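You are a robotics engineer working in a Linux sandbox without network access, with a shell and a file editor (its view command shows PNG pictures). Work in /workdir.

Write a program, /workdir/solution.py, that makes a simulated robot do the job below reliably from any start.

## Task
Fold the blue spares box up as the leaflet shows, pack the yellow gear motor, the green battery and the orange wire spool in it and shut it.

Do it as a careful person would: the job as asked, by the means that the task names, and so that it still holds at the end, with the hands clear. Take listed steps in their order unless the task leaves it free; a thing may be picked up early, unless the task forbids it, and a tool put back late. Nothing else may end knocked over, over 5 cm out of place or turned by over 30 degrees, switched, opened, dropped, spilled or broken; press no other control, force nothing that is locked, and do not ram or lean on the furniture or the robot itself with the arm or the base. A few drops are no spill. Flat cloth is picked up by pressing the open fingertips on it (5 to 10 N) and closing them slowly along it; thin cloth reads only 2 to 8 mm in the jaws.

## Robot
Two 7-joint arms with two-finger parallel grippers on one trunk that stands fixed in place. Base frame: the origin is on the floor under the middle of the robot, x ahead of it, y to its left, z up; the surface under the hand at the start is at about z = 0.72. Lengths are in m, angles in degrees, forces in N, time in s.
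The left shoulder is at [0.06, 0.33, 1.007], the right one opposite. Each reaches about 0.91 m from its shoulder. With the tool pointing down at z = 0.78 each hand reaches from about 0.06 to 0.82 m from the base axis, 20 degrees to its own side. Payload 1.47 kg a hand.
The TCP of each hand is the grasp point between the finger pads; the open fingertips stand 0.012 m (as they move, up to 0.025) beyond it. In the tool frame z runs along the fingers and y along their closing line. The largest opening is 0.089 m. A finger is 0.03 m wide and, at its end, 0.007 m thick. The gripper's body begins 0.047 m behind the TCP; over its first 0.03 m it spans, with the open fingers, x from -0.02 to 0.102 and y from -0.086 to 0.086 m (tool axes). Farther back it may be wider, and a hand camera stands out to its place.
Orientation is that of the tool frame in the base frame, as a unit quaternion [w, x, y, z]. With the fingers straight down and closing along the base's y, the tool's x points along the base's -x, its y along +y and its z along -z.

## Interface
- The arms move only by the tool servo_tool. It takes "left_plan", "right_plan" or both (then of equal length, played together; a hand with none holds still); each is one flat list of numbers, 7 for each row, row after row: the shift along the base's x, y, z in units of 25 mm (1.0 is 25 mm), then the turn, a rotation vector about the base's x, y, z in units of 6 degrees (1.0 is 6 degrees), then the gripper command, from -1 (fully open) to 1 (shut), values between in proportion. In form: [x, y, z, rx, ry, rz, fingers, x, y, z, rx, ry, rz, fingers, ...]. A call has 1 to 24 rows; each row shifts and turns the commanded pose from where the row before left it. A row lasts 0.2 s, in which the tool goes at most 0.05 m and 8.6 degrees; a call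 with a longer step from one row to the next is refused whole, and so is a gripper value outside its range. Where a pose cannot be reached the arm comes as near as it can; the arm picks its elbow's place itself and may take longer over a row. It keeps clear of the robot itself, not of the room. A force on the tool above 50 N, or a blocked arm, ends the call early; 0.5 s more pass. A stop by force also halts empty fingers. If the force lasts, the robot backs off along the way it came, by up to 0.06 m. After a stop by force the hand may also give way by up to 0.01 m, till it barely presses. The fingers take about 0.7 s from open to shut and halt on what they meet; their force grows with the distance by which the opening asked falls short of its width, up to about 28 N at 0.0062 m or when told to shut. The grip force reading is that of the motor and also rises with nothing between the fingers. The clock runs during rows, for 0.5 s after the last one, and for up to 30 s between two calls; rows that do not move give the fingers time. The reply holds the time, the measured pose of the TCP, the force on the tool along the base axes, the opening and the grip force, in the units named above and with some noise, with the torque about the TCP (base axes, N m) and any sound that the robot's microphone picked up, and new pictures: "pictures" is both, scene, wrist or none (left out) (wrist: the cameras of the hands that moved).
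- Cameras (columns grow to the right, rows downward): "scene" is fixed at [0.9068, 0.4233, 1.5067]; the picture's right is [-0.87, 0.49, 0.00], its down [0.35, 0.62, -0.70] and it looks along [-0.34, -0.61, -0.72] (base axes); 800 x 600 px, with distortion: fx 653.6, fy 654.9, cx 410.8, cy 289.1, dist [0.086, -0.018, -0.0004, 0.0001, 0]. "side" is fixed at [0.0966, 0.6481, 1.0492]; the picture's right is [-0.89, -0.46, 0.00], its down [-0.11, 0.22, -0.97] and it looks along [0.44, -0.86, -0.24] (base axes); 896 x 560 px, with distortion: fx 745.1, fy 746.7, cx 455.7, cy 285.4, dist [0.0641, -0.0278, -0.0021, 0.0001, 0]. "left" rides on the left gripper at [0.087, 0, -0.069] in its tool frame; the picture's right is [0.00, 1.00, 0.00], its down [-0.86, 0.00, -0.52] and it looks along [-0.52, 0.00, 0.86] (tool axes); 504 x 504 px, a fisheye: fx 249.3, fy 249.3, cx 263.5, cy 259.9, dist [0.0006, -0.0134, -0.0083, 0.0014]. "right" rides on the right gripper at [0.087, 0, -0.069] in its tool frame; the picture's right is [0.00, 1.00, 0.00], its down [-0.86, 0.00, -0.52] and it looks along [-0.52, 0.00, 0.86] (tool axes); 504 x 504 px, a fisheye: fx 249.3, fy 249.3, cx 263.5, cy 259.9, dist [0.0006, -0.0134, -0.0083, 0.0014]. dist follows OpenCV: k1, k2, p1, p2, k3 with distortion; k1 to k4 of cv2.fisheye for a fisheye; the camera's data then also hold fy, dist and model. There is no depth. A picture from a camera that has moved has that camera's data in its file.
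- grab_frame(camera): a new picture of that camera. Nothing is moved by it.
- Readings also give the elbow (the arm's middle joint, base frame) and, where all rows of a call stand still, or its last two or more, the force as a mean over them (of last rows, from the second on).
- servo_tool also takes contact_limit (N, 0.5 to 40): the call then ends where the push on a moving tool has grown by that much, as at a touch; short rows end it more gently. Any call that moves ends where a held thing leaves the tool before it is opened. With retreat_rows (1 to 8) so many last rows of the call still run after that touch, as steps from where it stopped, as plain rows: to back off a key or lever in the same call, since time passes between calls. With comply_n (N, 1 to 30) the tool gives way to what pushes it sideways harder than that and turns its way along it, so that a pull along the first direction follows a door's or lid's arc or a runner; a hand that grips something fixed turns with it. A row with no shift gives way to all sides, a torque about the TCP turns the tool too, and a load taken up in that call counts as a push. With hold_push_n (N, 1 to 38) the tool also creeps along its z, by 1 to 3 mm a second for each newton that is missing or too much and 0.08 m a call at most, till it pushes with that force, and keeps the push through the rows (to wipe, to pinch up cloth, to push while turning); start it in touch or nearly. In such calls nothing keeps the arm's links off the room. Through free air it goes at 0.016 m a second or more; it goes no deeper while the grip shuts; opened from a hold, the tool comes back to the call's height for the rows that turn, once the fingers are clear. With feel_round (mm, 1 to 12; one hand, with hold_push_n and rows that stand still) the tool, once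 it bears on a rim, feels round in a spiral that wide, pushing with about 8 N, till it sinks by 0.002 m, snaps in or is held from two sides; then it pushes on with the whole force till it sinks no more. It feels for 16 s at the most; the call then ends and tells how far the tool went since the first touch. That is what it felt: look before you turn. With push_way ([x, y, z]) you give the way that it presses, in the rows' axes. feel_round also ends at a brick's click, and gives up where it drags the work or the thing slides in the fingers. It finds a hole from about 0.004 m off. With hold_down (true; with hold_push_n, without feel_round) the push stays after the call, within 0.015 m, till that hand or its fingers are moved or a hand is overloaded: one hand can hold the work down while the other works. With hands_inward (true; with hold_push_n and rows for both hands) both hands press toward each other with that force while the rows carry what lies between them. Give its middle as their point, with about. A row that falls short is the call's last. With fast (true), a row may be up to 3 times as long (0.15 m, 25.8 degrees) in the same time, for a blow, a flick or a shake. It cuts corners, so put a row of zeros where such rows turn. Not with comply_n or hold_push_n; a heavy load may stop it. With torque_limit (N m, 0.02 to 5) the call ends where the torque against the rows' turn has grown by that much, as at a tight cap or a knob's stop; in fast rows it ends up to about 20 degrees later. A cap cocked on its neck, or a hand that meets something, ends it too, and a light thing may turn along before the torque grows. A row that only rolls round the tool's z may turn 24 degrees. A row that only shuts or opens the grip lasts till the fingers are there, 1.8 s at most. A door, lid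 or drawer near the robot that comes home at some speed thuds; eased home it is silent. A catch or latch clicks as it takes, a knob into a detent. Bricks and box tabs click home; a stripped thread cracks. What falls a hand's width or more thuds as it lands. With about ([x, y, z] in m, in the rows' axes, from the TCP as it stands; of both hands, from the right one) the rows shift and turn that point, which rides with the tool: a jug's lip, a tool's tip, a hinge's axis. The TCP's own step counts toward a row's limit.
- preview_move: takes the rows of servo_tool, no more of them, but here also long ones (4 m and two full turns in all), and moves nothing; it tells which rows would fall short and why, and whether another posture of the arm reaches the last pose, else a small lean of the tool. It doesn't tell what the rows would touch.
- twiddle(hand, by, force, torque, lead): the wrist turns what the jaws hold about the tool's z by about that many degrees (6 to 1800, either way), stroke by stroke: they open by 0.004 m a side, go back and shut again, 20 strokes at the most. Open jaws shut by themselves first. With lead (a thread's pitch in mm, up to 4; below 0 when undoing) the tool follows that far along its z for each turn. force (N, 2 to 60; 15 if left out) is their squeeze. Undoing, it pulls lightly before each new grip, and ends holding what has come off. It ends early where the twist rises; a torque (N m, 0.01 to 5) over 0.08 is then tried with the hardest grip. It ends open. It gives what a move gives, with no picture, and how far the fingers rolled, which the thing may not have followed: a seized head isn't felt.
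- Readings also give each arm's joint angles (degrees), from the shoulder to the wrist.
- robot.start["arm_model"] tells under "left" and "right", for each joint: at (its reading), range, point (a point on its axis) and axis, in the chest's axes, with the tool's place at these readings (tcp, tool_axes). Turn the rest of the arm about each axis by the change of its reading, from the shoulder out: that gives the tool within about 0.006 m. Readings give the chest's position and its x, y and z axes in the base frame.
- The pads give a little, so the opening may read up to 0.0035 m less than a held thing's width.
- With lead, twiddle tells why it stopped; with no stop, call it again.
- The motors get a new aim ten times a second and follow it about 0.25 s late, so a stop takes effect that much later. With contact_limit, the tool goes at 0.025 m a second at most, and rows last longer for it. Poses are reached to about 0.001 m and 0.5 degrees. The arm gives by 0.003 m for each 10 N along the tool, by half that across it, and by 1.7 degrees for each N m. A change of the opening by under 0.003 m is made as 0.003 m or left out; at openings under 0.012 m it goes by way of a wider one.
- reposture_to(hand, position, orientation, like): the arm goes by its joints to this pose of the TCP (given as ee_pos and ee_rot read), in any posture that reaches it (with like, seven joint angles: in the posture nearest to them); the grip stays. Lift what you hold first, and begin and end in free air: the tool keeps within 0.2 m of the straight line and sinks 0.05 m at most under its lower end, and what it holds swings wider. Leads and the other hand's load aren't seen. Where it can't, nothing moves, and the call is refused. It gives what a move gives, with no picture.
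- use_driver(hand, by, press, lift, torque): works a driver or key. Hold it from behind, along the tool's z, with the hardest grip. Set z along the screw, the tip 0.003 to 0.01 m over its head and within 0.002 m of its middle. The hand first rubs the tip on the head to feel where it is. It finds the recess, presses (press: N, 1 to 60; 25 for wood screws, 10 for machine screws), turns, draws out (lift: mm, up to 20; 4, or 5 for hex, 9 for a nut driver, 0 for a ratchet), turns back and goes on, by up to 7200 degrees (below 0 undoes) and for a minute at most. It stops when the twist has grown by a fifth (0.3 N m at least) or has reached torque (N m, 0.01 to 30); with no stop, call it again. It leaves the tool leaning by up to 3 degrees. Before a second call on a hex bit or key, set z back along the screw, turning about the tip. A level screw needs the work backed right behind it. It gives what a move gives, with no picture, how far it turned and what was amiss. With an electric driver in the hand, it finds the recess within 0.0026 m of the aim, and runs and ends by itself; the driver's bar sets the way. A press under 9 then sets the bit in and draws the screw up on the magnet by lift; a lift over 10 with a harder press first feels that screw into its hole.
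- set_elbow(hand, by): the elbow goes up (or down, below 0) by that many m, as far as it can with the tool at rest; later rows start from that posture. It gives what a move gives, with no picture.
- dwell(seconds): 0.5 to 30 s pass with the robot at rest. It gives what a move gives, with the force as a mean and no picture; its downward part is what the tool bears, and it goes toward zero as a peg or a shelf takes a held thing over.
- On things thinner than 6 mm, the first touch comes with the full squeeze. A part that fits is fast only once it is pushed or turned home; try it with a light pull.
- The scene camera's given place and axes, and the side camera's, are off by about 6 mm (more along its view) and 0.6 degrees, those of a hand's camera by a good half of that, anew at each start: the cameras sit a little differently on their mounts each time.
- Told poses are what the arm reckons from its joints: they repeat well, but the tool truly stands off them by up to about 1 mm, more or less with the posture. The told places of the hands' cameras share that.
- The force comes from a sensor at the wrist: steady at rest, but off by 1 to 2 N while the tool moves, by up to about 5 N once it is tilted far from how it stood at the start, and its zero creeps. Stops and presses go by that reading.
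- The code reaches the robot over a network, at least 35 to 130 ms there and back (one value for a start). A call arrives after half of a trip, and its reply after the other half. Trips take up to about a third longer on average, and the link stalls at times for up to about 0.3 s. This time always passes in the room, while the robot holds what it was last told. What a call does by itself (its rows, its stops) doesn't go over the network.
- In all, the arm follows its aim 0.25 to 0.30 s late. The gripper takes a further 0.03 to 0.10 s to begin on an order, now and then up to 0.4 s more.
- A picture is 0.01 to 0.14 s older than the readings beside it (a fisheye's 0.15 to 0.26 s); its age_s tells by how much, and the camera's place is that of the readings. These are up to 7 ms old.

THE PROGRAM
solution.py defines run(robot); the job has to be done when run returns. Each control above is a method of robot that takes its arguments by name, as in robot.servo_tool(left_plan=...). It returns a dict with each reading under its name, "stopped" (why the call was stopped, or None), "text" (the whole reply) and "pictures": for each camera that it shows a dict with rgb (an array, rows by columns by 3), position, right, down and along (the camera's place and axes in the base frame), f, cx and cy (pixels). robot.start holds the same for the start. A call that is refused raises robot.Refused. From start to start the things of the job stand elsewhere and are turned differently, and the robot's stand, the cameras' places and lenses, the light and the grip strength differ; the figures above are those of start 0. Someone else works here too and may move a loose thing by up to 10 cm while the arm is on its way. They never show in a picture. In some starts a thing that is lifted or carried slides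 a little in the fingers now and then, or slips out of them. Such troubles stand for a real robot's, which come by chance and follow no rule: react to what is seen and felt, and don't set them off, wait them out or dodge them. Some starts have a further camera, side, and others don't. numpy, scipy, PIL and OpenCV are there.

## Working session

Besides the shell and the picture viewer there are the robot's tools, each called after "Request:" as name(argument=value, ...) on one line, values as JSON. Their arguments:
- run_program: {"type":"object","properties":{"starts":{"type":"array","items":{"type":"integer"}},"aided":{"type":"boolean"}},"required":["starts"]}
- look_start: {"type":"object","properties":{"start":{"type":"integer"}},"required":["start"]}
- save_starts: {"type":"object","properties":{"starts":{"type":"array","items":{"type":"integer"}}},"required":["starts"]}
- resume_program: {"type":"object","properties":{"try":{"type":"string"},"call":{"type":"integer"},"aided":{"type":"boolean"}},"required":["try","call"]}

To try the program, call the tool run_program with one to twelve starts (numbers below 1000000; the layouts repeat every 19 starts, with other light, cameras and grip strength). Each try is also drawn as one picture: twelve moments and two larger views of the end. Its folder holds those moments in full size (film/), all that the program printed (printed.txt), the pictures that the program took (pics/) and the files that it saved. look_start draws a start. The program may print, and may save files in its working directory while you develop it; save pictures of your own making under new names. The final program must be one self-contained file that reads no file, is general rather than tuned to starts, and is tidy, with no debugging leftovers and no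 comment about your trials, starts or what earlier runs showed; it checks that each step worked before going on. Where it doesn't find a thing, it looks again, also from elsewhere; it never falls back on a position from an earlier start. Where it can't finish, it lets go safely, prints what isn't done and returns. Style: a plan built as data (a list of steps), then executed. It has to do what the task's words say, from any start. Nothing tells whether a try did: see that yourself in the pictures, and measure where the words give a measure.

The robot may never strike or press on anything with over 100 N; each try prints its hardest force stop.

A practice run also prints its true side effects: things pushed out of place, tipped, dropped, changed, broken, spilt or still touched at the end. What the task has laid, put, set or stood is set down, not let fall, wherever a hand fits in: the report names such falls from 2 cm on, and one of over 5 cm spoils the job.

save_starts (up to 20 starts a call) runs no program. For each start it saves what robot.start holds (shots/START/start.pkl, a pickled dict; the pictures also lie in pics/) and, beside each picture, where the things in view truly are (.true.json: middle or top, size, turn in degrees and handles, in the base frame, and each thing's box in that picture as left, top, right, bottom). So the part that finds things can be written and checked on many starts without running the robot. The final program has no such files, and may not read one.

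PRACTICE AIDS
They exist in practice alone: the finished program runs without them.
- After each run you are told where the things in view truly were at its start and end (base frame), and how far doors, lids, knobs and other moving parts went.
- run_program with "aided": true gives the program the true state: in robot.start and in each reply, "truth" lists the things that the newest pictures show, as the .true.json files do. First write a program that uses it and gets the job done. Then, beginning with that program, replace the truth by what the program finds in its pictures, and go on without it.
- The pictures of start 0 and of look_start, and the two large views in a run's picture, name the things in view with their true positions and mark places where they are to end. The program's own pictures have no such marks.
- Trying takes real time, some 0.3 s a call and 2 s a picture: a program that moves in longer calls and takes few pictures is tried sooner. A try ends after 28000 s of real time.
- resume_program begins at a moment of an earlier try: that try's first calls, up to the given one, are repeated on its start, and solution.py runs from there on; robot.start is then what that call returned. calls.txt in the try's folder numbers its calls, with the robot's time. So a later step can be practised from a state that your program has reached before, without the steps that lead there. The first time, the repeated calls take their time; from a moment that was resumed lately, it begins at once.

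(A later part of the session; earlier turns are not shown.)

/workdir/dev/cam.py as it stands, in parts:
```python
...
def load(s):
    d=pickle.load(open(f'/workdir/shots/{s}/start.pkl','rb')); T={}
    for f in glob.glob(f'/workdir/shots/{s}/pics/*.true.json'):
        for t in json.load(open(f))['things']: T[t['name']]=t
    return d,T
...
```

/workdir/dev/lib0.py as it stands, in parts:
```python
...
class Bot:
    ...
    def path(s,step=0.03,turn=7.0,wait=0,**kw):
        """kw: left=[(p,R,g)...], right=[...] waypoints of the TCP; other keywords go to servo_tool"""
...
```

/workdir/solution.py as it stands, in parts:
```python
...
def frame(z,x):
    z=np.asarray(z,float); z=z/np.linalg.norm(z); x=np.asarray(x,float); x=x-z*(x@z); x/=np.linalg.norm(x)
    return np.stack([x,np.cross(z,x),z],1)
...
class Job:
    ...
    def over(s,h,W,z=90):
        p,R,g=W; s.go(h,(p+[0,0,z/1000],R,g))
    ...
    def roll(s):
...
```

```bash
mkdir -p /workdir/src && cd /workdir
cat > src/a_geometry.py <<'E'
"""Fold the blue spares box, pack the three parts into it and shut it.

Lengths are in mm and angles in degrees. A pose is a 4x4 matrix; a hand's pose is that of the
middle of its shut fingertips, with z along the fingers and x toward its camera.
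"""
import itertools
import re

import cv2
import numpy as np
from scipy import ndimage
from scipy.sparse import coo_matrix
from scipy.sparse.csgraph import dijkstra
from scipy.spatial.transform import Rotation


class Setback(Exception):
    """A step did not go as it should."""


# ---------------------------------------------------------------- geometry

X, Y, Z = np.eye(3)
SAME = np.eye(4)
MIRROR_X = np.diag([-1.0, 1, 1, 1])
MIRROR_Y = np.diag([1.0, -1, 1, 1])
HALF_TURN = MIRROR_X @ MIRROR_Y
inv = np.linalg.inv


def cos(degrees):
    return np.cos(np.radians(degrees))


def sin(degrees):
    return np.sin(np.radians(degrees))


def bearing(x, y):
    return np.degrees(np.arctan2(y, x))


def wrap(degrees):
    return (degrees + 180) % 360 - 180


def norm(v):
    return np.linalg.norm(v, axis=-1)


def unit(v):
    return v / (norm(v)[..., None] + 1e-12)


def dot(a, b):
    return (a * b).sum(-1)


def shift(x=0.0, y=0.0, z=0.0):
    pose = np.eye(4)
    pose[:3, 3] = x, y, z
    return pose


def turn(axis, degrees=1.0, about=(0, 0, 0)):
    pose = np.eye(4)
    pose[:3, :3] = Rotation.from_rotvec(np.multiply(axis, degrees), degrees=True).as_matrix()
    pose[:3, 3] = about - pose[:3, :3] @ about
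    return pose


def carry(pose, points):
    """The points moved by a pose, or by each of a stack of poses."""
    return points @ np.swapaxes(pose[..., :3, :3], -1, -2) + pose[..., None, :3, 3]


def tool(at, camera=0, lean=0, toward=0, corner=0):
    """Fingers down with the camera on the bearing `camera` and the wrist leaning `toward` a bearing.

    The point of the fingertips that is `corner` along the tool's x lies `at` the given place.
    """
    down = np.diag([1.0, -1, -1, 1])
    return shift(*at) @ turn(Z, toward) @ turn(Y, lean) @ turn(Z, camera - toward) @ down @ shift(-corner)
E
cat > src/d_arms.py <<'E'


# ---------------------------------------------------------------- the arms

SHOULDER = {'left': np.array([60.0, 330, 1007]), 'right': np.array([60.0, -330, 1007])}
OTHER = {'left': 'right', 'right': 'left'}
TIP = 24.3
WIDE = 88.8
UPPER_ARM, FOREARM, WRIST_OFFSET, HAND_LENGTH = 297.7, 351.2, 76.0, 247.0 + TIP

# Balls (x, y, z, radius) that cover a shut hand, in its own frame.
HAND_BALLS = np.array([
    (0, 0, -16, 16), (0, 0, -48, 26), (0, 27, -74, 26), (0, -27, -74, 26), (0, 18, -108, 36),
    (0, -18, -108, 36), (-45, 0, -115, 22), (-45, 0, -140, 22), (94, 0, -105, 32), (65, 0, -140, 28),
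    (0, 0, -145, 50), (0, 0, -190, 48), (0, 0, -235, 48), (0, 0, -275, 50)], float)
ARM_RADII = np.r_[HAND_BALLS[:, 3], 55, 50, 50, 50, 50, 55, 62, 62]


def posture(side, poses):
    """Elbow-up postures for a stack of poses: joint angles, reach to spare and the covering balls' centres."""
    along, camera = poses[..., :3, 2], poses[..., :3, 0]
    flange = poses[..., :3, 3] - HAND_LENGTH * along - SHOULDER[side]
    forearm = unit(flange)
    for _ in range(4):
        outward = unit(forearm - dot(forearm, along)[..., None] * along)
        wrist = flange - WRIST_OFFSET * outward
        ahead, span = unit(wrist * (1, 1, 0)), norm(wrist)
        slope = bearing(wrist[..., 2], dot(wrist, ahead))
        upper, lower = (slope + sign * np.degrees(np.arccos(np.clip((a * a + span ** 2 - b * b) / (2 * a * span), -1, 1)))
                        for sign, a, b in ((-1, UPPER_ARM, FOREARM), (1, FOREARM, UPPER_ARM)))
        pitch = lower + 12.75
        forearm = sin(pitch)[..., None] * ahead + cos(pitch)[..., None] * Z
    elbow = UPPER_ARM * (sin(upper)[..., None] * ahead + cos(upper)[..., None] * Z)
    level, bend = np.cross(Z, ahead), unit(np.cross(forearm, along))
    sign = 1 if side == 'right' else -1
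    joints = np.stack([
        sign * bearing(ahead[..., 0], ahead[..., 1]), upper - 10.16, 0 * span, pitch - upper + 10.16,
        sign * bearing(dot(level, bend), dot(np.cross(level, bend), forearm)),
        np.degrees(np.arccos(np.clip(dot(forearm, along), -1, 1))),
        sign * bearing(dot(outward, camera), dot(np.cross(outward, camera), along))], -1)
    links = [wrist - back * forearm for back in (0, 60, 120, 180, 240, 300)] + [elbow, 0.7 * elbow]
    balls = np.concatenate([carry(poses, HAND_BALLS[:, :3]), np.stack(links, -2) + SHOULDER[side]], -2)
    return joints, UPPER_ARM + FOREARM - span, balls


class Hand:
    """One arm. Its poses and forces are given in `frame`; `roll` tells how the hand is turned over."""

    def __init__(self, rig, side):
        self.rig, self.side = rig, side
        self.frame = self.roll = SAME
        self.zero = np.zeros(3)
        self.gap = self.opening()
        self.aim = self.measured()

    def use(self, frame=SAME, flipped=False):
        self.frame, self.roll = frame, roll_for(frame, flipped)

    def reading(self, name):
        return np.array(self.rig.reply[f'{self.side}_{name}'], float)

    def opening(self):
        return 1000 * float(self.reading('finger_gap'))

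    def measured(self):
        pose = shift(*1000 * self.reading('ee_pos'))
        pose[:3, :3] = Rotation.from_quat(np.roll(self.reading('ee_rot'), -1)).as_matrix()
        return pose @ shift(z=TIP)

    def local(self, pose):
        return inv(self.frame) @ pose @ self.roll

    def point(self, corner=0):
        """Where the fingertips' point at `corner` along the tool's x is."""
        return (self.local(self.measured()) @ shift(corner))[:3, 3]

    def push(self):
        name = 'mean force' if f'{self.side}_mean force' in self.rig.reply else 'ft_force'
        return self.reading(name)

    def tare(self):
        self.zero = self.push()

    def force(self):
        return (self.push() - self.zero) @ self.frame[:3, :3]

    def move(self, *poses, step=40, rest=0, gap=None, **options):
        """Go through the poses in straight lines. Tells whether a touch ended the way early."""
        self.gap = self.gap if gap is None else gap
        grip = 1 - 2 * self.gap / WIDE
        rows, aims, last = [], [], self.aim @ shift(z=-TIP)
        for pose in poses:
            goal = self.frame @ pose @ self.roll @ shift(z=-TIP)
            way = goal[:3, 3] - last[:3, 3]
            spin = Rotation.from_matrix(goal[:3, :3] @ last[:3, :3].T).as_rotvec(degrees=True)
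            count = int(max(norm(way) / step, norm(spin) / 8) + 0.999) or 1
            for _ in range(count):
                last = shift(*way / count) @ turn(spin, 1 / count, last[:3, 3]) @ last
                rows.append([*way / count / 25, *spin / count / 6, grip])
                aims.append(last)
        rows += [[0] * 6 + [grip]] * rest
        aims += [last] * rest
        for first in range(0, len(rows), 24):
            plan = [float(value) for row in rows[first:first + 24] for value in row]
            stopped = self.rig.call('servo_tool', **{self.side + '_plan': plan}, **options)['stopped']
            self.aim = self.measured() if stopped else aims[first:first + 24][-1] @ shift(z=TIP)
            if stopped and 'contact_limit' in options:
                return True
            if stopped:
                raise Setback(f'the {self.side} arm was stopped: {stopped}')
        return False

    def nudge(self, x=0, y=0, z=0, **options):
        return self.move(shift(x, y, z) @ self.local(self.aim), **options)

    def fly(self, pose):
        """Go through free air to a pose, in the elbow-up posture."""
        goal = self.frame @ pose @ self.roll
        like = posture(self.side, goal)[0]
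        centre = goal @ shift(z=-TIP)
        stopped = self.rig.call('reposture_to', hand=self.side, position=(centre[:3, 3] / 1000).tolist(), like=like.tolist(),
                                orientation=np.roll(Rotation.from_matrix(goal[:3, :3]).as_quat(), 1).tolist())['stopped']
        self.aim = self.measured()
        if stopped:
            raise Setback(f'the {self.side} arm was stopped: {stopped}')


def roll_for(frame, flipped):
    """The hand is the same turned by half a turn or mirrored, but for the side that its camera is on."""
    return (MIRROR_Y if np.linalg.det(frame) < 0 else SAME) @ (HALF_TURN if flipped else SAME)


class Rig:
    """The robot, with its last reply and its two hands."""

    def __init__(self, robot):
        self.robot, self.reply = robot, robot.start
        self.clicks = 0
        self.hands = {side: Hand(self, side) for side in SHOULDER}

    def call(self, control, **arguments):
        try:
            self.reply = getattr(self.robot, control)(**arguments)
        except self.robot.Refused as reason:
            raise Setback(f'{control} was refused: {reason}') from None
        self.clicks += sum(line.count('click') for line in re.findall('heard:.*', self.reply['text']))
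        return self.reply

    def wait(self, seconds):
        self.call('dwell', seconds=seconds)
E
cat > dev/f1.py <<'E'

import pickle,time
def run(robot):
    np.set_printoptions(suppress=True,linewidth=200,precision=1)
    rig=Rig(robot); T={}
    def things(o):
        t=o.get('truth'); t=t['things'] if isinstance(t,dict) else (t or [])
        for x in t: T[x['name']]=x
    things(robot.start); t0=time.time()
    b=T['blue spares box']; box=shift(b['centre'][0]*1000,b['centre'][1]*1000,720)@turn(Z,b['yaw'])
    c=(box@[0,50,0,1])[:3]; views=[]
    def shot(cam):
        o=robot.grab_frame(camera=cam); things(o); p=dict(o['pictures'][cam]); p['name']=cam; p['tool']=rig.hands[cam].measured() if cam!='scene' else None; p['time']=o.get('time_s'); views.append(p)
    def park(s):
        sg=1 if s=='left' else -1
        return tool(c+[-50,sg*290,230],-90*sg,40,90*sg)
    def fly(h,p):
        t=rig.reply['time_s']; h.fly(p); print(h.side,'%.1fs'%(rig.reply['time_s']-t),posture(h.side,p)[0],h.reading('joint angles'),(h.measured()-p)[:3,3])
    for s,h in rig.hands.items(): h.move(rest=1,gap=0)
    for s,h in rig.hands.items(): fly(h,park(s))
    shot('scene')
    for s,h in rig.hands.items():
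        shot(s)
        d=(c-SHOULDER[s])*[1,1,0]; a=bearing(d[0],d[1])
        for k in (-120,0,120):
            p=c-60*np.array([cos(a+k),sin(a+k),0]); e=(p-SHOULDER[s])*[1,1,0]; p=p-unit(e)*max(0,norm(e)-600)
            fly(h,tool(p+[0,0,210],a+k)); shot(s)
        fly(h,park(s))
    h=rig.hands['left']; d=(box[:3,3]-SHOULDER['left']); a=bearing(d[0],d[1])
    P=lambda z,k=0,x=0,y=0:tool(box[:3,3]+[x,y,z],a+k)
    fly(h,P(100)); h.move(P(0),gap=70,step=20,contact_limit=None) if False else None
    h.move(P(30),gap=70,rest=2); h.tare(); h.move(P(-15),step=3,contact_limit=3); print('touch',h.point())
    def say(tag):
        shot('scene'); b=T['blue spares box']; print(tag,h.point(),h.force(),h.reading('ft_force'),'%.1f'%h.opening(),b['centre'],b['yaw'],rig.reply['time_s'])
    h.nudge(z=-4,rest=2); say('press')
    h.nudge(y=40,step=5,rest=2); say('shift')
    h.move(h.local(h.aim)@turn(Z,-20),rest=2); say('turn')
    h.nudge(z=80)
    pickle.dump(dict(views=views[:9],box=box),open('views.pkl','wb'))
    print(rig.reply['text'][:900]); print(time.time()-t0)
E
cat src/a_geometry.py src/d_arms.py dev/f1.py > solution.py
```

```text
(no output)
```

Request:
run_program(starts=[18,2,8,5], aided=true)

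```text
start 18: the program crashed; ended at 58 s after 31 calls; force stops 0; side effects: none; picture: runs/045_start18/film.png
truly, at the start (base frame, m): blue spares box middle [0.394, 0.276, 0.721], turned -44.0 degrees; yellow gear motor middle [0.267, 0.053, 0.735], turned -22.0 degrees; blue spares box inside top [0.396, 0.277, 0.723], turned -44.0 degrees; green battery middle [0.346, 0.019, 0.733], turned -112.0 degrees; orange wire spool middle [0.427, -0.014, 0.738], turned -112.0 degrees; blue spares box left lid wing middle [0.442, 0.456, 0.721], turned to 0.0 degrees (shut 90.0, open 0.0); blue spares box left back ear middle [0.379, 0.405, 0.721], turned to 0.0 degrees (shut 90.0, open 0.0); blue spares box lid middle [0.506, 0.39, 0.721], turned to -0.0 degrees (shut 90.0, open 0.0); blue spares box lid flap middle [0.557, 0.442, 0.721], turned to 0.0 degrees (shut 90.0, open 0.0); blue spares box back wall middle [0.452, 0.335, 0.721], turned to -0.0 degrees (shut 90.0, open 0.0); picking tray middle [0.348, 0.018, 0.724], turned -112.0 degrees; blue spares box left side middle [0.321, 0.347, 0.721], turned to 0.0 degrees (shut 90.0, open 0.0); blue spares box right front ear middle [0.409, 0.145, 0.721], turned to -0.0 degrees (shut 90.0, open 0.0); blue spares box right lid wing middle [0.573, 0.327, 0.721], turned to 0.0 degrees (shut 90.0, open 0.0); blue spares box inner wall middle [0.304, 0.183, 0.721], turned to 0.0 degrees (shut 90.0, open 0.0); blue spares box wall top middle [0.32, 0.2, 0.721], turned to -0.0 degrees (shut 90.0, open 0.0)
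truly, at the end (base frame, m): blue spares box middle [0.395, 0.298, 0.721], turned -45.0 degrees; yellow gear motor middle [0.267, 0.053, 0.735], turned -22.0 degrees; blue spares box inside top [0.396, 0.299, 0.723], turned -45.0 degrees; green battery middle [0.346, 0.019, 0.733], turned -112.0 degrees; orange wire spool middle [0.427, -0.014, 0.738], turned -112.0 degrees; blue spares box back wall middle [0.453, 0.356, 0.722], turned to 0.0 degrees (shut 90.0, open 0.0); blue spares box left side middle [0.323, 0.37, 0.722], turned to 0.1 degrees (shut 90.0, open 0.0); blue spares box front wall middle [0.337, 0.239, 0.722], turned to 0.1 degrees (shut 90.0, open 0.0); blue spares box left back ear middle [0.38, 0.427, 0.722], turned to 0.1 degrees (shut 90.0, open 0.0); blue spares box right side middle [0.468, 0.226, 0.722], turned to 0.2 degrees (shut 90.0, open 0.0); blue spares box wall top middle [0.32, 0.222, 0.722], turned to -0.0 degrees (shut 90.0, open 0.0); blue spares box left front ear middle [0.264, 0.31, 0.722], turned to 0.1 degrees (shut 90.0, open 0.0); blue spares box right back ear middle [0.525, 0.284, 0.722], turned to 0.2 degrees (shut 90.0, open 0.0); blue spares box inner wall middle [0.304, 0.206, 0.722], turned to -0.0 degrees (shut 90.0, open 0.0); blue spares box lid middle [0.507, 0.411, 0.722], turned to -0.0 degrees (shut 90.0, open 0.0); blue spares box right front ear middle [0.408, 0.166, 0.722], turned to 0.0 degrees (shut 90.0, open 0.0)
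truly, parts that move: blue spares box left lid wing turns from 90 (shut) to 0 (open) degrees: 0 at the start, 0 to 0 on the way, 0 at the end; blue spares box left back ear turns from 90 (shut) to 0 (open) degrees: 0 at the start, 0 to 0.1 on the way, 0.1 at the end; blue spares box lid turns from 90 (shut) to 0 (open) degrees: -0 at the start, -0 to -0 on the way, -0 at the end; blue spares box lid flap turns from 90 (shut) to 0 (open) degrees: 0 at the start, 0 to 0 on the way, 0 at the end; blue spares box back wall turns from 90 (shut) to 0 (open) degrees: -0 at the start, -0 to -0 on the way, 0 at the end; blue spares box left side turns from 90 (shut) to 0 (open) degrees: 0 at the start, 0 to 0.1 on the way, 0.1 at the end; blue spares box right front ear turns from 90 (shut) to 0 (open) degrees: -0 at the start, -0 to -0 on the way, 0 at the end; blue spares box right lid wing turns from 90 (shut) to 0 (open) degrees: 0 at the start, 0 to 0 on the way, 0 at the end
left 6.6s [ -54.9   18.1    0.    96.2   22.    99.5 -148. ] [ -55.4   18.     0.5   96.3   21.9   99.4 -147.9] [-0.2  0.2 -0.1]
right 2.0s [ 36.7 -13.6   0.  140.5  53.5  39.9 -93.1] [ 38.  -13.6  -1.4 140.7  53.3  39.6 -92. ] [ 0.2 -0.1 -0. ]
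left 2.2s [  -4.6  -11.9    0.   131.8   -0.    60.2 -127.4] [  -4.1  -12.    -0.5  131.9    0.    60.  -127.4] [-0.3 -0.  -0.2]
left 3.5s [  2.8 -31.4   0.  147.9  -0.   63.6   0. ] [  2.6 -31.4   0.3 147.9  -0.1  63.5   0.1] [0.1 0.2 0. ]
left 3.6s [ 10.2 -11.9   0.  131.8  -0.   60.2 127.4] [  8.3 -11.9   1.9 131.7   0.4  60.2 127. ] [ 0.1 -0.4  0.3]
left 6.4s [ -54.9   18.1    0.    96.2   22.    99.5 -148. ] [ -55.2   18.2    0.2   96.2   22.1   99.5 -148. ] [-0.1  0.1 -0.5]
right 5.2s [ 64.   26.    0.   84.2   0.   69.7 123.9] [ 64.1  26.   -0.2  84.4   0.3  69.6 123.5] [-0.1 -0.2 -0.3]
right 3.4s [60.1 26.   0.  84.2  0.  69.7  0. ] [59.9 26.2  0.2 84.1 -0.2 69.8  0.2] [ 0.5  0.4 -0.2]
right 3.4s [  56.3   26.     0.    84.2    0.    69.7 -123.9] [  55.3   26.     1.3   84.4   -0.5   69.6 -123.5] [ 0.1 -0.1  0.3]
right 2.3s [ 36.7 -13.6   0.  140.5  53.5  39.9 -93.1] [ 36.1 -13.5   0.3 140.6  53.9  40.2 -92.4] [ 0.4 -0.5 -0.3]
left 3.7s [  9.2 -13.4   0.  153.5  -0.   39.9  -0. ] [  6.4 -13.5   2.8 153.6   1.2  39.6  -0.9] [ 0.7  0.  -0.1]
touch [393.9 276.  717.3]
press [393.6 275.3 716.7] [-3.4  0.3  9.7] [-3.2  0.5  9.2] 71.1 [0.395, 0.276, 0.721] -44.0 51.5
shift [395.2 313.9 716.6] [-0.6 -3.7  9.4] [-0.4 -3.5  8.9] 71.4 [0.395, 0.297, 0.721] -45.0 54.3
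turn [395.1 315.6 716.7] [ 0.4 -0.2  7.2] [ 0.6 -0.1  6.6] 71.1 [0.395, 0.298, 0.721] -45.0 56.1
Traceback (most recent call last):
  File "solution.py", line 271, in run
    h.nudge(z=80)
    ~~~~~~~^^^^^^
  File "solution.py", line 197, in nudge
    return self.move(shift(x, y, z) @ self.local(self.aim), **options)
           ~~~~~~~~~^^^^^^^^^^^^^^^^^^^^^^^^^^^^^^^^^^^^^^^^^^^^^^^^^^
  File "solution.py", line 193, in move
    raise Setback(f'the {self.side} arm was stopped: {stopped}')
<run_path>.Setback: the left arm was stopped: stopped in row 2 (left hand): the held thing left the tool; the commanded pose is now the measured one

start 2: the program ran to its end; ended at 54 s after 31 calls; force stops 0; side effects: none; picture: runs/045_start2/film.png
truly, at the start (base frame, m): blue spares box middle [0.482, 0.108, 0.721], turned 54.0 degrees; yellow gear motor middle [0.619, -0.111, 0.735], turned -169.0 degrees; blue spares box inside top [0.481, 0.109, 0.723], turned 54.0 degrees; green battery middle [0.534, -0.125, 0.733], turned 101.0 degrees; orange wire spool middle [0.448, -0.142, 0.738], turned 101.0 degrees; blue spares box right back ear middle [0.476, 0.238, 0.721], turned to 0.0 degrees (shut 90.0, open 0.0); blue spares box back wall middle [0.416, 0.156, 0.721], turned to -0.0 degrees (shut 90.0, open 0.0); blue spares box right side middle [0.542, 0.19, 0.721], turned to 0.0 degrees (shut 90.0, open 0.0); blue spares box right lid wing middle [0.406, 0.278, 0.721], turned to 0.0 degrees (shut 90.0, open 0.0); blue spares box lid middle [0.353, 0.202, 0.721], turned to -0.0 degrees (shut 90.0, open 0.0); blue spares box right front ear middle [0.61, 0.141, 0.721], turned to -0.0 degrees (shut 90.0, open 0.0); blue spares box front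 wall middle [0.549, 0.059, 0.721], turned to -0.0 degrees (shut 90.0, open 0.0); blue spares box left back ear middle [0.356, 0.074, 0.721], turned to 0.0 degrees (shut 90.0, open 0.0); blue spares box left side middle [0.422, 0.025, 0.721], turned to 0.0 degrees (shut 90.0, open 0.0); blue spares box left lid wing middle [0.297, 0.129, 0.721], turned to 0.0 degrees (shut 90.0, open 0.0); blue spares box lid flap middle [0.295, 0.245, 0.721], turned to 0.0 degrees (shut 90.0, open 0.0)
truly, at the end (base frame, m): blue spares box middle [0.481, 0.135, 0.721], turned 55.0 degrees; yellow gear motor middle [0.619, -0.111, 0.735], turned -169.0 degrees; blue spares box inside top [0.48, 0.136, 0.723], turned 55.0 degrees; green battery middle [0.534, -0.125, 0.733], turned 101.0 degrees; orange wire spool middle [0.448, -0.142, 0.738], turned 101.0 degrees; blue spares box back wall middle [0.414, 0.182, 0.722], turned to 0.0 degrees (shut 90.0, open 0.0); blue spares box front wall middle [0.548, 0.088, 0.722], turned to 0.0 degrees (shut 90.0, open 0.0); blue spares box right side middle [0.54, 0.219, 0.722], turned to 0.1 degrees (shut 90.0, open 0.0); blue spares box wall top middle [0.568, 0.074, 0.722], turned to -0.0 degrees (shut 90.0, open 0.0); blue spares box left side middle [0.422, 0.051, 0.722], turned to 0.1 degrees (shut 90.0, open 0.0); blue spares box right back ear middle [0.473, 0.265, 0.722], turned to 0.1 degrees (shut 90.0, open 0.0); blue spares box right front ear middle [0.608, 0.17, 0.722], turned to -0.0 degrees (shut 90.0, open 0.0); blue spares box inner wall middle [0.587, 0.061, 0.722], turned to -0.0 degrees (shut 90.0, open 0.0); blue spares box left back ear middle [0.356, 0.098, 0.722], turned to 0.1 degrees (shut 90.0, open 0.0);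 blue spares box left front ear middle [0.491, 0.003, 0.722], turned to -0.0 degrees (shut 90.0, open 0.0); blue spares box lid middle [0.351, 0.226, 0.722], turned to -0.0 degrees (shut 90.0, open 0.0)
truly, parts that move: blue spares box right back ear turns from 90 (shut) to 0 (open) degrees: 0 at the start, 0 to 0.1 on the way, 0.1 at the end; blue spares box back wall turns from 90 (shut) to 0 (open) degrees: -0 at the start, -0 to 0.1 on the way, 0 at the end; blue spares box right side turns from 90 (shut) to 0 (open) degrees: 0 at the start, 0 to 0.1 on the way, 0.1 at the end; blue spares box right lid wing turns from 90 (shut) to 0 (open) degrees: 0 at the start, 0 to 0 on the way, 0 at the end; blue spares box lid turns from 90 (shut) to 0 (open) degrees: -0 at the start, -0 to -0 on the way, -0 at the end; blue spares box right front ear turns from 90 (shut) to 0 (open) degrees: -0 at the start, -0 to -0 on the way, -0 at the end; blue spares box front wall turns from 90 (shut) to 0 (open) degrees: -0 at the start, -0 to -0 on the way, 0 at the end; blue spares box left back ear turns from 90 (shut) to 0 (open) degrees: 0 at the start, 0 to 0.1 on the way, 0.1 at the end
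left 2.3s [ -39.1   -4.7    0.   125.6   30.    87.4 -138.4] [ -35.3   -4.7   -3.8  125.7   29.9   87.3 -138.1] [-0.5 -0.3 -0.5]
right 2.5s [   5.1  -23.4    0.   146.5   46.4   62.2 -110.1] [   6.1  -23.5   -1.   146.8   46.2   61.7 -109.2] [ 0.2  0.1 -0.3]
left 2.3s [  20.3   -1.     0.   120.2   -0.    60.8 -126.5] [  -5.5   -1.    25.6  120.1    0.7   60.8 -127.1] [ 0.1 -0.4 -0.1]
left 3.5s [ 26.8 -18.9   0.  138.2   0.   60.7  -0. ] [ 25.8 -18.9   1.  138.2   0.2  60.7  -0.3] [ 0.   0.1 -0.1]
left 3.4s [ 33.3  -1.    0.  120.2  -0.   60.8 126.5] [ 26.8  -0.8   6.4 120.1   0.2  60.8 126.2] [ 0.  -0.5 -0.5]
left 6.2s [ -39.1   -4.7    0.   125.6   30.    87.4 -138.4] [ -32.9   -4.7   -6.1  125.6   29.6   87.1 -137.7] [ 0.1  0.2 -0.6]
right 5.6s [ 55.5  26.    0.   84.2   0.   69.7 124.7] [ 57.1  25.8  -2.1  84.7   1.   69.3 124. ] [-0.4  0.2  0.5]
right 3.4s [ 50.8  14.6   0.  100.7  -0.   64.7   0. ] [ 46.9  14.6   4.2 100.7  -1.   64.7   0.6] [ 0.6 -0.2  0.4]
right 3.5s [  46.1   26.     0.    84.2    0.    69.7 -124.7] [  42.9   26.     4.1   84.3   -2.    69.7 -123.4] [-0.1  0.3  0.4]
right 2.3s [   5.1  -23.4    0.   146.5   46.4   62.2 -110.1] [   6.2  -23.4   -1.2  146.6   46.1   61.9 -109.3] [ 0.1 -0.3  0. ]
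left 3.6s [ 27.7  11.    0.  125.1  -0.   43.9   0. ] [ 25.8  11.2   2.  125.   -0.6  44.1   0.2] [-0.6 -0.8 -0.1]
touch [482.5 108.9 717.4]
press [482.5 108.  717.1] [-3.2  1.5  7.6] [-2.6  1.   7.3] 69.6 [0.482, 0.108, 0.721] 54.0 48.2
shift [484.4 145.9 717.1] [-0.8 -2.7  7.1] [-0.4 -2.8  6.7] 69.9 [0.483, 0.135, 0.721] 55.0 51.0
turn [485.4 148.8 716.9] [1.5 0.3 7.3] [2.  0.1 7. ] 69.6 [0.482, 0.135, 0.721] 55.0 52.9
time_s: 54.3
left_ee_pos: [0.4826, 0.1489, 0.817]
left_ee_rot: [0.001, 0.998, -0.064, 0.004]
left_ft_force: [-0.3, -0.2, -0.1]
left_moment: [0.03, -0.05, 0.0]
left_finger_gap: 0.0692
left_grasp_force: 0.0
left_joint angles: [28.4, 11.2, -5.2, 130.6, 1.5, 37.7, 14.8]
left_elbow: [0.1581, 0.2832, 1.284]
right_ee_pos: [0.3918, -0.1685, 0.9686]
right_ee_rot: [-0.242, 0.664, 0.665, 0.242]
right_ft_force: [-0.4, -0.1, 0.4]
right_moment: [-0.01, -0.07, -0.03]
right_finger_gap: 0.0
right_grasp_force: 22.2
right_joint angles: [6.2, -23.3, -1.2, 146.5, 45.9, 62.0, -109.3]
right_elbow: [-0.007, -0.338, 1.2969]
left joints allow a turn about the tool's z of: [200.0, -200.0]
chest position: [0.0001, -0.0001, 1.007]
chest axes: [[1.0, 0.0, -0.0001], [0.0, 1.0, 0.0], [0.0001, 0.0, 1.0]]
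105.9284942150116

start 8: the program crashed; ended at 49 s after 27 calls; force stops 0; side effects: spares is still touched; picture: runs/045_start8/film.png
truly, at the start (base frame, m): blue spares box middle [0.363, 0.038, 0.721], turned -92.0 degrees; yellow gear motor middle [0.534, -0.153, 0.735], turned -176.0 degrees; blue spares box inside top [0.364, 0.038, 0.723], turned -92.0 degrees; green battery middle [0.448, -0.156, 0.733], turned 94.0 degrees; orange wire spool middle [0.361, -0.162, 0.738], turned 94.0 degrees; blue spares box left back ear middle [0.448, 0.137, 0.721], turned to 0.0 degrees (shut 90.0, open 0.0); blue spares box back wall middle [0.445, 0.035, 0.721], turned to -0.0 degrees (shut 90.0, open 0.0); blue spares box left lid wing middle [0.528, 0.124, 0.721], turned to 0.0 degrees (shut 90.0, open 0.0); blue spares box lid middle [0.522, 0.032, 0.721], turned to -0.0 degrees (shut 90.0, open 0.0); blue spares box left side middle [0.367, 0.14, 0.721], turned to 0.0 degrees (shut 90.0, open 0.0); blue spares box lid flap middle [0.594, 0.029, 0.721], turned to 0.0 degrees (shut 90.0, open 0.0); blue spares box right back ear middle [0.441, -0.067, 0.721], turned to 0.0 degrees (shut 90.0, open 0.0); blue spares box right lid wing middle [0.521, -0.06, 0.721], turned to 0.0 degrees (shut 90.0, open 0.0); blue spares box left front ear middle [0.283, 0.143, 0.721], turned to -0.0 degrees (shut 90.0, open 0.0); blue spares box front wall middle [0.281, 0.041, 0.721], turned to -0.0 degrees (shut 90.0, open 0.0); blue spares box right side middle [0.359, -0.064, 0.721], turned to 0.0 degrees (shut 90.0, open 0.0)
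truly, at the end (base frame, m): blue spares box middle [0.361, 0.057, 0.721], turned -93.0 degrees; yellow gear motor middle [0.534, -0.153, 0.735], turned -176.0 degrees; blue spares box inside top [0.363, 0.057, 0.723], turned -93.0 degrees; green battery middle [0.448, -0.156, 0.733], turned 94.0 degrees; orange wire spool middle [0.361, -0.162, 0.738], turned 94.0 degrees; blue spares box back wall middle [0.443, 0.053, 0.721], turned to 0.0 degrees (shut 90.0, open 0.0); blue spares box front wall middle [0.279, 0.062, 0.722], turned to 0.0 degrees (shut 90.0, open 0.0); blue spares box left side middle [0.367, 0.159, 0.722], turned to 0.2 degrees (shut 90.0, open 0.0); blue spares box wall top middle [0.255, 0.063, 0.722], turned to -0.0 degrees (shut 90.0, open 0.0); blue spares box right side middle [0.356, -0.045, 0.722], turned to 0.2 degrees (shut 90.0, open 0.0); blue spares box left back ear middle [0.448, 0.155, 0.722], turned to 0.2 degrees (shut 90.0, open 0.0); blue spares box left front ear middle [0.283, 0.164, 0.722], turned to 0.0 degrees (shut 90.0, open 0.0); blue spares box inner wall middle [0.232, 0.064, 0.722], turned to -0.0 degrees (shut 90.0, open 0.0); blue spares box right back ear middle [0.437, -0.049, 0.722], turned to 0.0 degrees (shut 90.0, open 0.0); blue spares box right front ear middle [0.272, -0.04, 0.722], turned to 0.1 degrees (shut 90.0, open 0.0); blue spares box lid middle [0.52, 0.049, 0.722], turned to -0.0 degrees (shut 90.0, open 0.0)
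truly, parts that move: blue spares box left back ear turns from 90 (shut) to 0 (open) degrees: 0 at the start, 0 to 0.2 on the way, 0.2 at the end; blue spares box back wall turns from 90 (shut) to 0 (open) degrees: -0 at the start, -0 to -0 on the way, 0 at the end; blue spares box left lid wing turns from 90 (shut) to 0 (open) degrees: 0 at the start, 0 to 0 on the way, 0 at the end; blue spares box lid turns from 90 (shut) to 0 (open) degrees: -0 at the start, -0 to -0 on the way, -0 at the end; blue spares box left side turns from 90 (shut) to 0 (open) degrees: 0 at the start, 0 to 0.2 on the way, 0.2 at the end; blue spares box lid flap turns from 90 (shut) to 0 (open) degrees: 0 at the start, 0 to 0 on the way, 0 at the end; blue spares box right back ear turns from 90 (shut) to 0 (open) degrees: 0 at the start, 0 to 0 on the way, 0 at the end; blue spares box right lid wing turns from 90 (shut) to 0 (open) degrees: 0 at the start, 0 to 0 on the way, 0 at the end
left 1.8s [ -28.4  -20.7    0.   141.7   34.8   82.4 -130.9] [ -26.1  -20.8   -2.2  141.8   34.3   82.  -129.6] [-0.  -0.   0.4]
right 2.6s [ -15.7  -27.     0.   147.7   39.6   76.1 -122.1] [ -15.8  -26.9   -0.1  147.7   39.7   76.  -121.5] [ 0.5  0.  -0.1]
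left 2.8s [  33.7    4.9    0.   113.2    0.    61.9 -126.1] [  26.5    5.1    7.3  113.2   -0.6   61.9 -125.6] [ 0.4  0.2 -0.5]
left 4.1s [ 39.8 -12.6   0.  132.4   0.   60.2  -0. ] [ 38.5 -12.7   1.2 132.6   0.3  60.   -0.4] [-0.4 -0.1  0.3]
left 3.3s [ 45.8   4.9   0.  113.2  -0.   61.9 126.1] [ 36.1   4.9  10.1 113.3  -1.   61.7 126.9] [-0.5 -0.3  0.1]
left 5.8s [ -28.4  -20.7    0.   141.7   34.8   82.4 -130.9] [ -25.6  -20.8   -2.6  141.9   34.3   81.8 -130. ] [ 0.2 -0.2  0. ]
right 5.7s [ 51.6  14.1   0.  101.3   0.   64.6 125.5] [ 48.   14.4   4.  101.1  -1.1  64.7 126.2] [ 0.4  0.5 -0.4]
right 3.3s [ 46.1  -3.1   0.  122.6   0.   60.5   0. ] [ 42.8  -3.    3.2 122.5   0.1  60.6  -0.1] [0.3 0.  0. ]
right 3.3s [  40.5   14.1    0.   101.3    0.    64.6 -125.5] [  38.2   14.3    2.6  101.1   -0.6   64.8 -125. ] [0.  0.4 0.1]
right 1.9s [ -15.7  -27.     0.   147.7   39.6   76.1 -122.1] [ -16.1  -27.     0.   147.9   39.7   76.1 -121.5] [-0.4 -0.6 -0.3]
left 3.4s [ 43.9   1.7   0.  137.2  -0.   41.1  -0. ] [ 30.8   1.9  13.2 137.   -0.6  41.3   0.3] [ 0.2 -0.7 -0.2]
touch [362.9  38.3 717.5]
press [363.   38.2 716.9] [-2.9  2.8  8.8] [-2.8  2.6  8.9] 71.0 [0.363, 0.038, 0.721] -92.0 46.5
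Traceback (most recent call last):
  File "solution.py", line 269, in run
    h.nudge(y=40,step=5,rest=2); say('shift')
    ~~~~~~~^^^^^^^^^^^^^^^^^^^^
  File "solution.py", line 197, in nudge
    return self.move(shift(x, y, z) @ self.local(self.aim), **options)
           ~~~~~~~~~^^^^^^^^^^^^^^^^^^^^^^^^^^^^^^^^^^^^^^^^^^^^^^^^^^
  File "solution.py", line 193, in move
    raise Setback(f'the {self.side} arm was stopped: {stopped}')
<run_path>.Setback: the left arm was stopped: stopped in row 7 (left hand): the held thing left the tool; the commanded pose is now the measured one

start 5: the program crashed; ended at 51 s after 31 calls; force stops 0; side effects: none; picture: runs/045_start5/film.png
truly, at the start (base frame, m): blue spares box middle [0.508, 0.16, 0.721], turned -107.0 degrees; yellow gear motor middle [0.516, -0.081, 0.735], turned -12.0 degrees; blue spares box inside top [0.51, 0.16, 0.723], turned -107.0 degrees; green battery middle [0.6, -0.1, 0.733], turned -102.0 degrees; orange wire spool middle [0.685, -0.118, 0.738], turned -102.0 degrees; blue spares box left front ear middle [0.457, 0.282, 0.721], turned to -0.0 degrees (shut 90.0, open 0.0); picking tray middle [0.602, -0.101, 0.724], turned -102.0 degrees; blue spares box front wall middle [0.429, 0.184, 0.721], turned to -0.0 degrees (shut 90.0, open 0.0); blue spares box wall top middle [0.406, 0.191, 0.721], turned to -0.0 degrees (shut 90.0, open 0.0); blue spares box inner wall middle [0.384, 0.198, 0.721], turned to 0.0 degrees (shut 90.0, open 0.0); blue spares box left side middle [0.538, 0.258, 0.721], turned to 0.0 degrees (shut 90.0, open 0.0); blue spares box left back ear middle [0.616, 0.234, 0.721], turned to 0.0 degrees (shut 90.0, open 0.0); blue spares box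 right front ear middle [0.398, 0.087, 0.721], turned to -0.0 degrees (shut 90.0, open 0.0); blue spares box back wall middle [0.587, 0.136, 0.721], turned to -0.0 degrees (shut 90.0, open 0.0); blue spares box right side middle [0.478, 0.062, 0.721], turned to 0.0 degrees (shut 90.0, open 0.0); blue spares box right back ear middle [0.557, 0.039, 0.721], turned to 0.0 degrees (shut 90.0, open 0.0)
truly, at the end (base frame, m): blue spares box middle [0.509, 0.184, 0.721], turned -108.0 degrees; yellow gear motor middle [0.516, -0.081, 0.735], turned -12.0 degrees; blue spares box inside top [0.511, 0.183, 0.723], turned -108.0 degrees; green battery middle [0.6, -0.1, 0.733], turned -102.0 degrees; orange wire spool middle [0.685, -0.118, 0.738], turned -102.0 degrees; blue spares box front wall middle [0.431, 0.209, 0.722], turned to 0.0 degrees (shut 90.0, open 0.0); blue spares box left side middle [0.541, 0.281, 0.722], turned to 0.1 degrees (shut 90.0, open 0.0); blue spares box back wall middle [0.587, 0.158, 0.721], turned to 0.0 degrees (shut 90.0, open 0.0); blue spares box wall top middle [0.409, 0.217, 0.722], turned to -0.0 degrees (shut 90.0, open 0.0); blue spares box left front ear middle [0.462, 0.307, 0.722], turned to 0.0 degrees (shut 90.0, open 0.0); blue spares box right side middle [0.477, 0.087, 0.722], turned to 0.1 degrees (shut 90.0, open 0.0); blue spares box inner wall middle [0.386, 0.224, 0.722], turned to -0.0 degrees (shut 90.0, open 0.0); blue spares box left back ear middle [0.619, 0.255, 0.722], turned to 0.2 degrees (shut 90.0, open 0.0); blue spares box right front ear middle [0.398, 0.113, 0.722], turned to 0.0 degrees (shut 90.0, open 0.0); blue spares box right back ear middle [0.555, 0.061, 0.722], turned to 0.1 degrees (shut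 90.0, open 0.0); blue spares box lid middle [0.661, 0.134, 0.722], turned to -0.0 degrees (shut 90.0, open 0.0)
truly, parts that move: blue spares box left front ear turns from 90 (shut) to 0 (open) degrees: -0 at the start, -0 to -0 on the way, 0 at the end; blue spares box front wall turns from 90 (shut) to 0 (open) degrees: -0 at the start, -0 to -0 on the way, 0 at the end; blue spares box wall top turns from 90 (shut) to 0 (open) degrees: -0 at the start, -0 to -0 on the way, -0 at the end; blue spares box inner wall turns from 90 (shut) to 0 (open) degrees: 0 at the start, 0 to 0 on the way, -0 at the end; blue spares box left side turns from 90 (shut) to 0 (open) degrees: 0 at the start, 0 to 0.1 on the way, 0.1 at the end; blue spares box left back ear turns from 90 (shut) to 0 (open) degrees: 0 at the start, 0 to 0.2 on the way, 0.2 at the end; blue spares box right front ear turns from 90 (shut) to 0 (open) degrees: -0 at the start, -0 to -0 on the way, 0 at the end; blue spares box back wall turns from 90 (shut) to 0 (open) degrees: -0 at the start, -0 to 0.1 on the way, 0 at the end
left 2.9s [ -31.8   13.2    0.   104.4   33.2   86.9 -131.2] [ -31.2   13.2   -0.6  104.5   33.2   86.8 -131.3] [ 0.3 -0.3 -0.5]
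right 2.0s [   4.8   -0.9    0.   124.6   46.5   62.  -110.5] [  -4.5   -0.8    9.2  124.5   46.6   62.2 -110.3] [ 0.2 -0.4 -0. ]
left 2.1s [  15.1   18.1    0.    95.8   -0.    66.1 -125.3] [  14.2   18.2    1.1   95.6   -0.5   66.4 -125. ] [-0.1 -0.3  0.4]
left 3.3s [ 20.4   0.7   0.  118.3  -0.   61.    0. ] [ 23.8   0.6  -3.4 118.5   0.1  60.8   0. ] [ 0.1 -0.2 -0.2]
left 3.4s [ 25.7  18.1   0.   95.8   0.   66.1 125.3] [ 28.1  18.1  -2.8  95.9   1.   65.9 124.6] [ 0.2  0.4 -0.1]
left 5.9s [ -31.8   13.2    0.   104.4   33.2   86.9 -131.2] [ -32.3   13.3    0.4  104.5   33.2   86.9 -131. ] [-0.3 -0.1 -0.2]
right 5.5s [ 47.9  26.    0.   84.2   0.   69.7 124.1] [ 48.7  26.1  -1.   84.2   0.3  69.7 123.8] [ 0.4 -0.3  0.1]
right 3.4s [43.8 26.   0.  84.2  0.  69.7 -0. ] [41.2 26.1  3.4 84.2 -1.5 69.7  1. ] [ 0.   0.1 -0.1]
right 3.3s [  39.6   26.     0.    84.2    0.    69.7 -124.1] [  36.6   26.3    3.8   83.9   -1.6   70.  -123.5] [0.6 0.3 0.7]
right 1.8s [   4.8   -0.9    0.   124.6   46.5   62.  -110.5] [  11.1   -0.9   -6.3  124.7   46.5   61.8 -110.1] [ 0.1 -0.4 -0.2]
left 3.4s [ 20.8  11.4   0.  124.6  -0.   44.   -0. ] [ 20.3  11.4   0.5 124.7  -0.3  43.7   0.4] [ 0.6 -0.3  0.2]
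touch [508.1 160.1 717.8]
press [508.5 159.7 717.4] [-1.8  1.1  7.2] [-1.5  1.1  7. ] 70.8 [0.509, 0.16, 0.721] -107.0 45.7
shift [509.  198.  717.2] [-0.8 -3.   7.7] [-0.5 -3.1  7.6] 71.1 [0.509, 0.183, 0.721] -108.0 48.4
turn [509.4 199.7 717.3] [ 0.2 -0.4  7.5] [ 1.4 -0.7  6.1] 70.8 [0.51, 0.183, 0.721] -108.0 50.1
Traceback (most recent call last):
  File "solution.py", line 271, in run
    h.nudge(z=80)
    ~~~~~~~^^^^^^
  File "solution.py", line 197, in nudge
    return self.move(shift(x, y, z) @ self.local(self.aim), **options)
           ~~~~~~~~~^^^^^^^^^^^^^^^^^^^^^^^^^^^^^^^^^^^^^^^^^^^^^^^^^^
  File "solution.py", line 193, in move
    raise Setback(f'the {self.side} arm was stopped: {stopped}')
<run_path>.Setback: the left arm was stopped: stopped in row 2 (left hand): the held thing left the tool; the commanded pose is now the measured one
```

```bash
cd /workdir; ls -l --time-style=full-iso runs/04[5-9]*/printed.txt
```

```text
-rw-r--r-- 1 agent agent 2392 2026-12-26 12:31:04.266917239 +0000 runs/045_start18/printed.txt
-rw-r--r-- 1 agent agent 2465 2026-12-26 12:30:59.190033540 +0000 runs/045_start2/printed.txt
-rw-r--r-- 1 agent agent 2421 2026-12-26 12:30:55.586916872 +0000 runs/045_start5/printed.txt
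-rw-r--r-- 1 agent agent 2278 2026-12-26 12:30:41.478916277 +0000 runs/045_start8/printed.txt
```

```bash
cd /workdir && ls runs/045_start2 runs/045_start2/pics | head -50 && python3 - <<'E'
import sys; sys.path.insert(0,'dev')
from cam import *
V=pickle.load(open('runs/045_start2/views.pkl','rb'))['views']
im=[cv2.resize(v['rgb'],(504,504)) if v['name']!='scene' else cv2.resize(v['rgb'],(504,378)) for v in V]
im[0]=np.vstack([im[0],np.zeros((126,504,3),np.uint8)])
cv2.imwrite('pics/views.png',np.vstack([np.hstack(im[i:i+3]) for i in (0,3,6)])[...,::-1])
E
```

```text
runs/045_start2:
calls.txt
film
film.png
pics
printed.txt
solution.py
views.pkl

runs/045_start2/pics:
000_left.json
000_left.png
000_right.json
000_right.png
000_scene.json
000_scene.png
000_side.json
000_side.png
006_scene.json
006_scene.png
007_left.json
007_left.png
009_left.json
009_left.png
012_left.json
012_left.png
014_left.json
014_left.png
017_right.json
017_right.png
020_right.json
020_right.png
022_right.json
022_right.png
025_right.json
025_right.png
033_scene.json
033_scene.png
035_scene.json
035_scene.png
037_scene.json
037_scene.png
```

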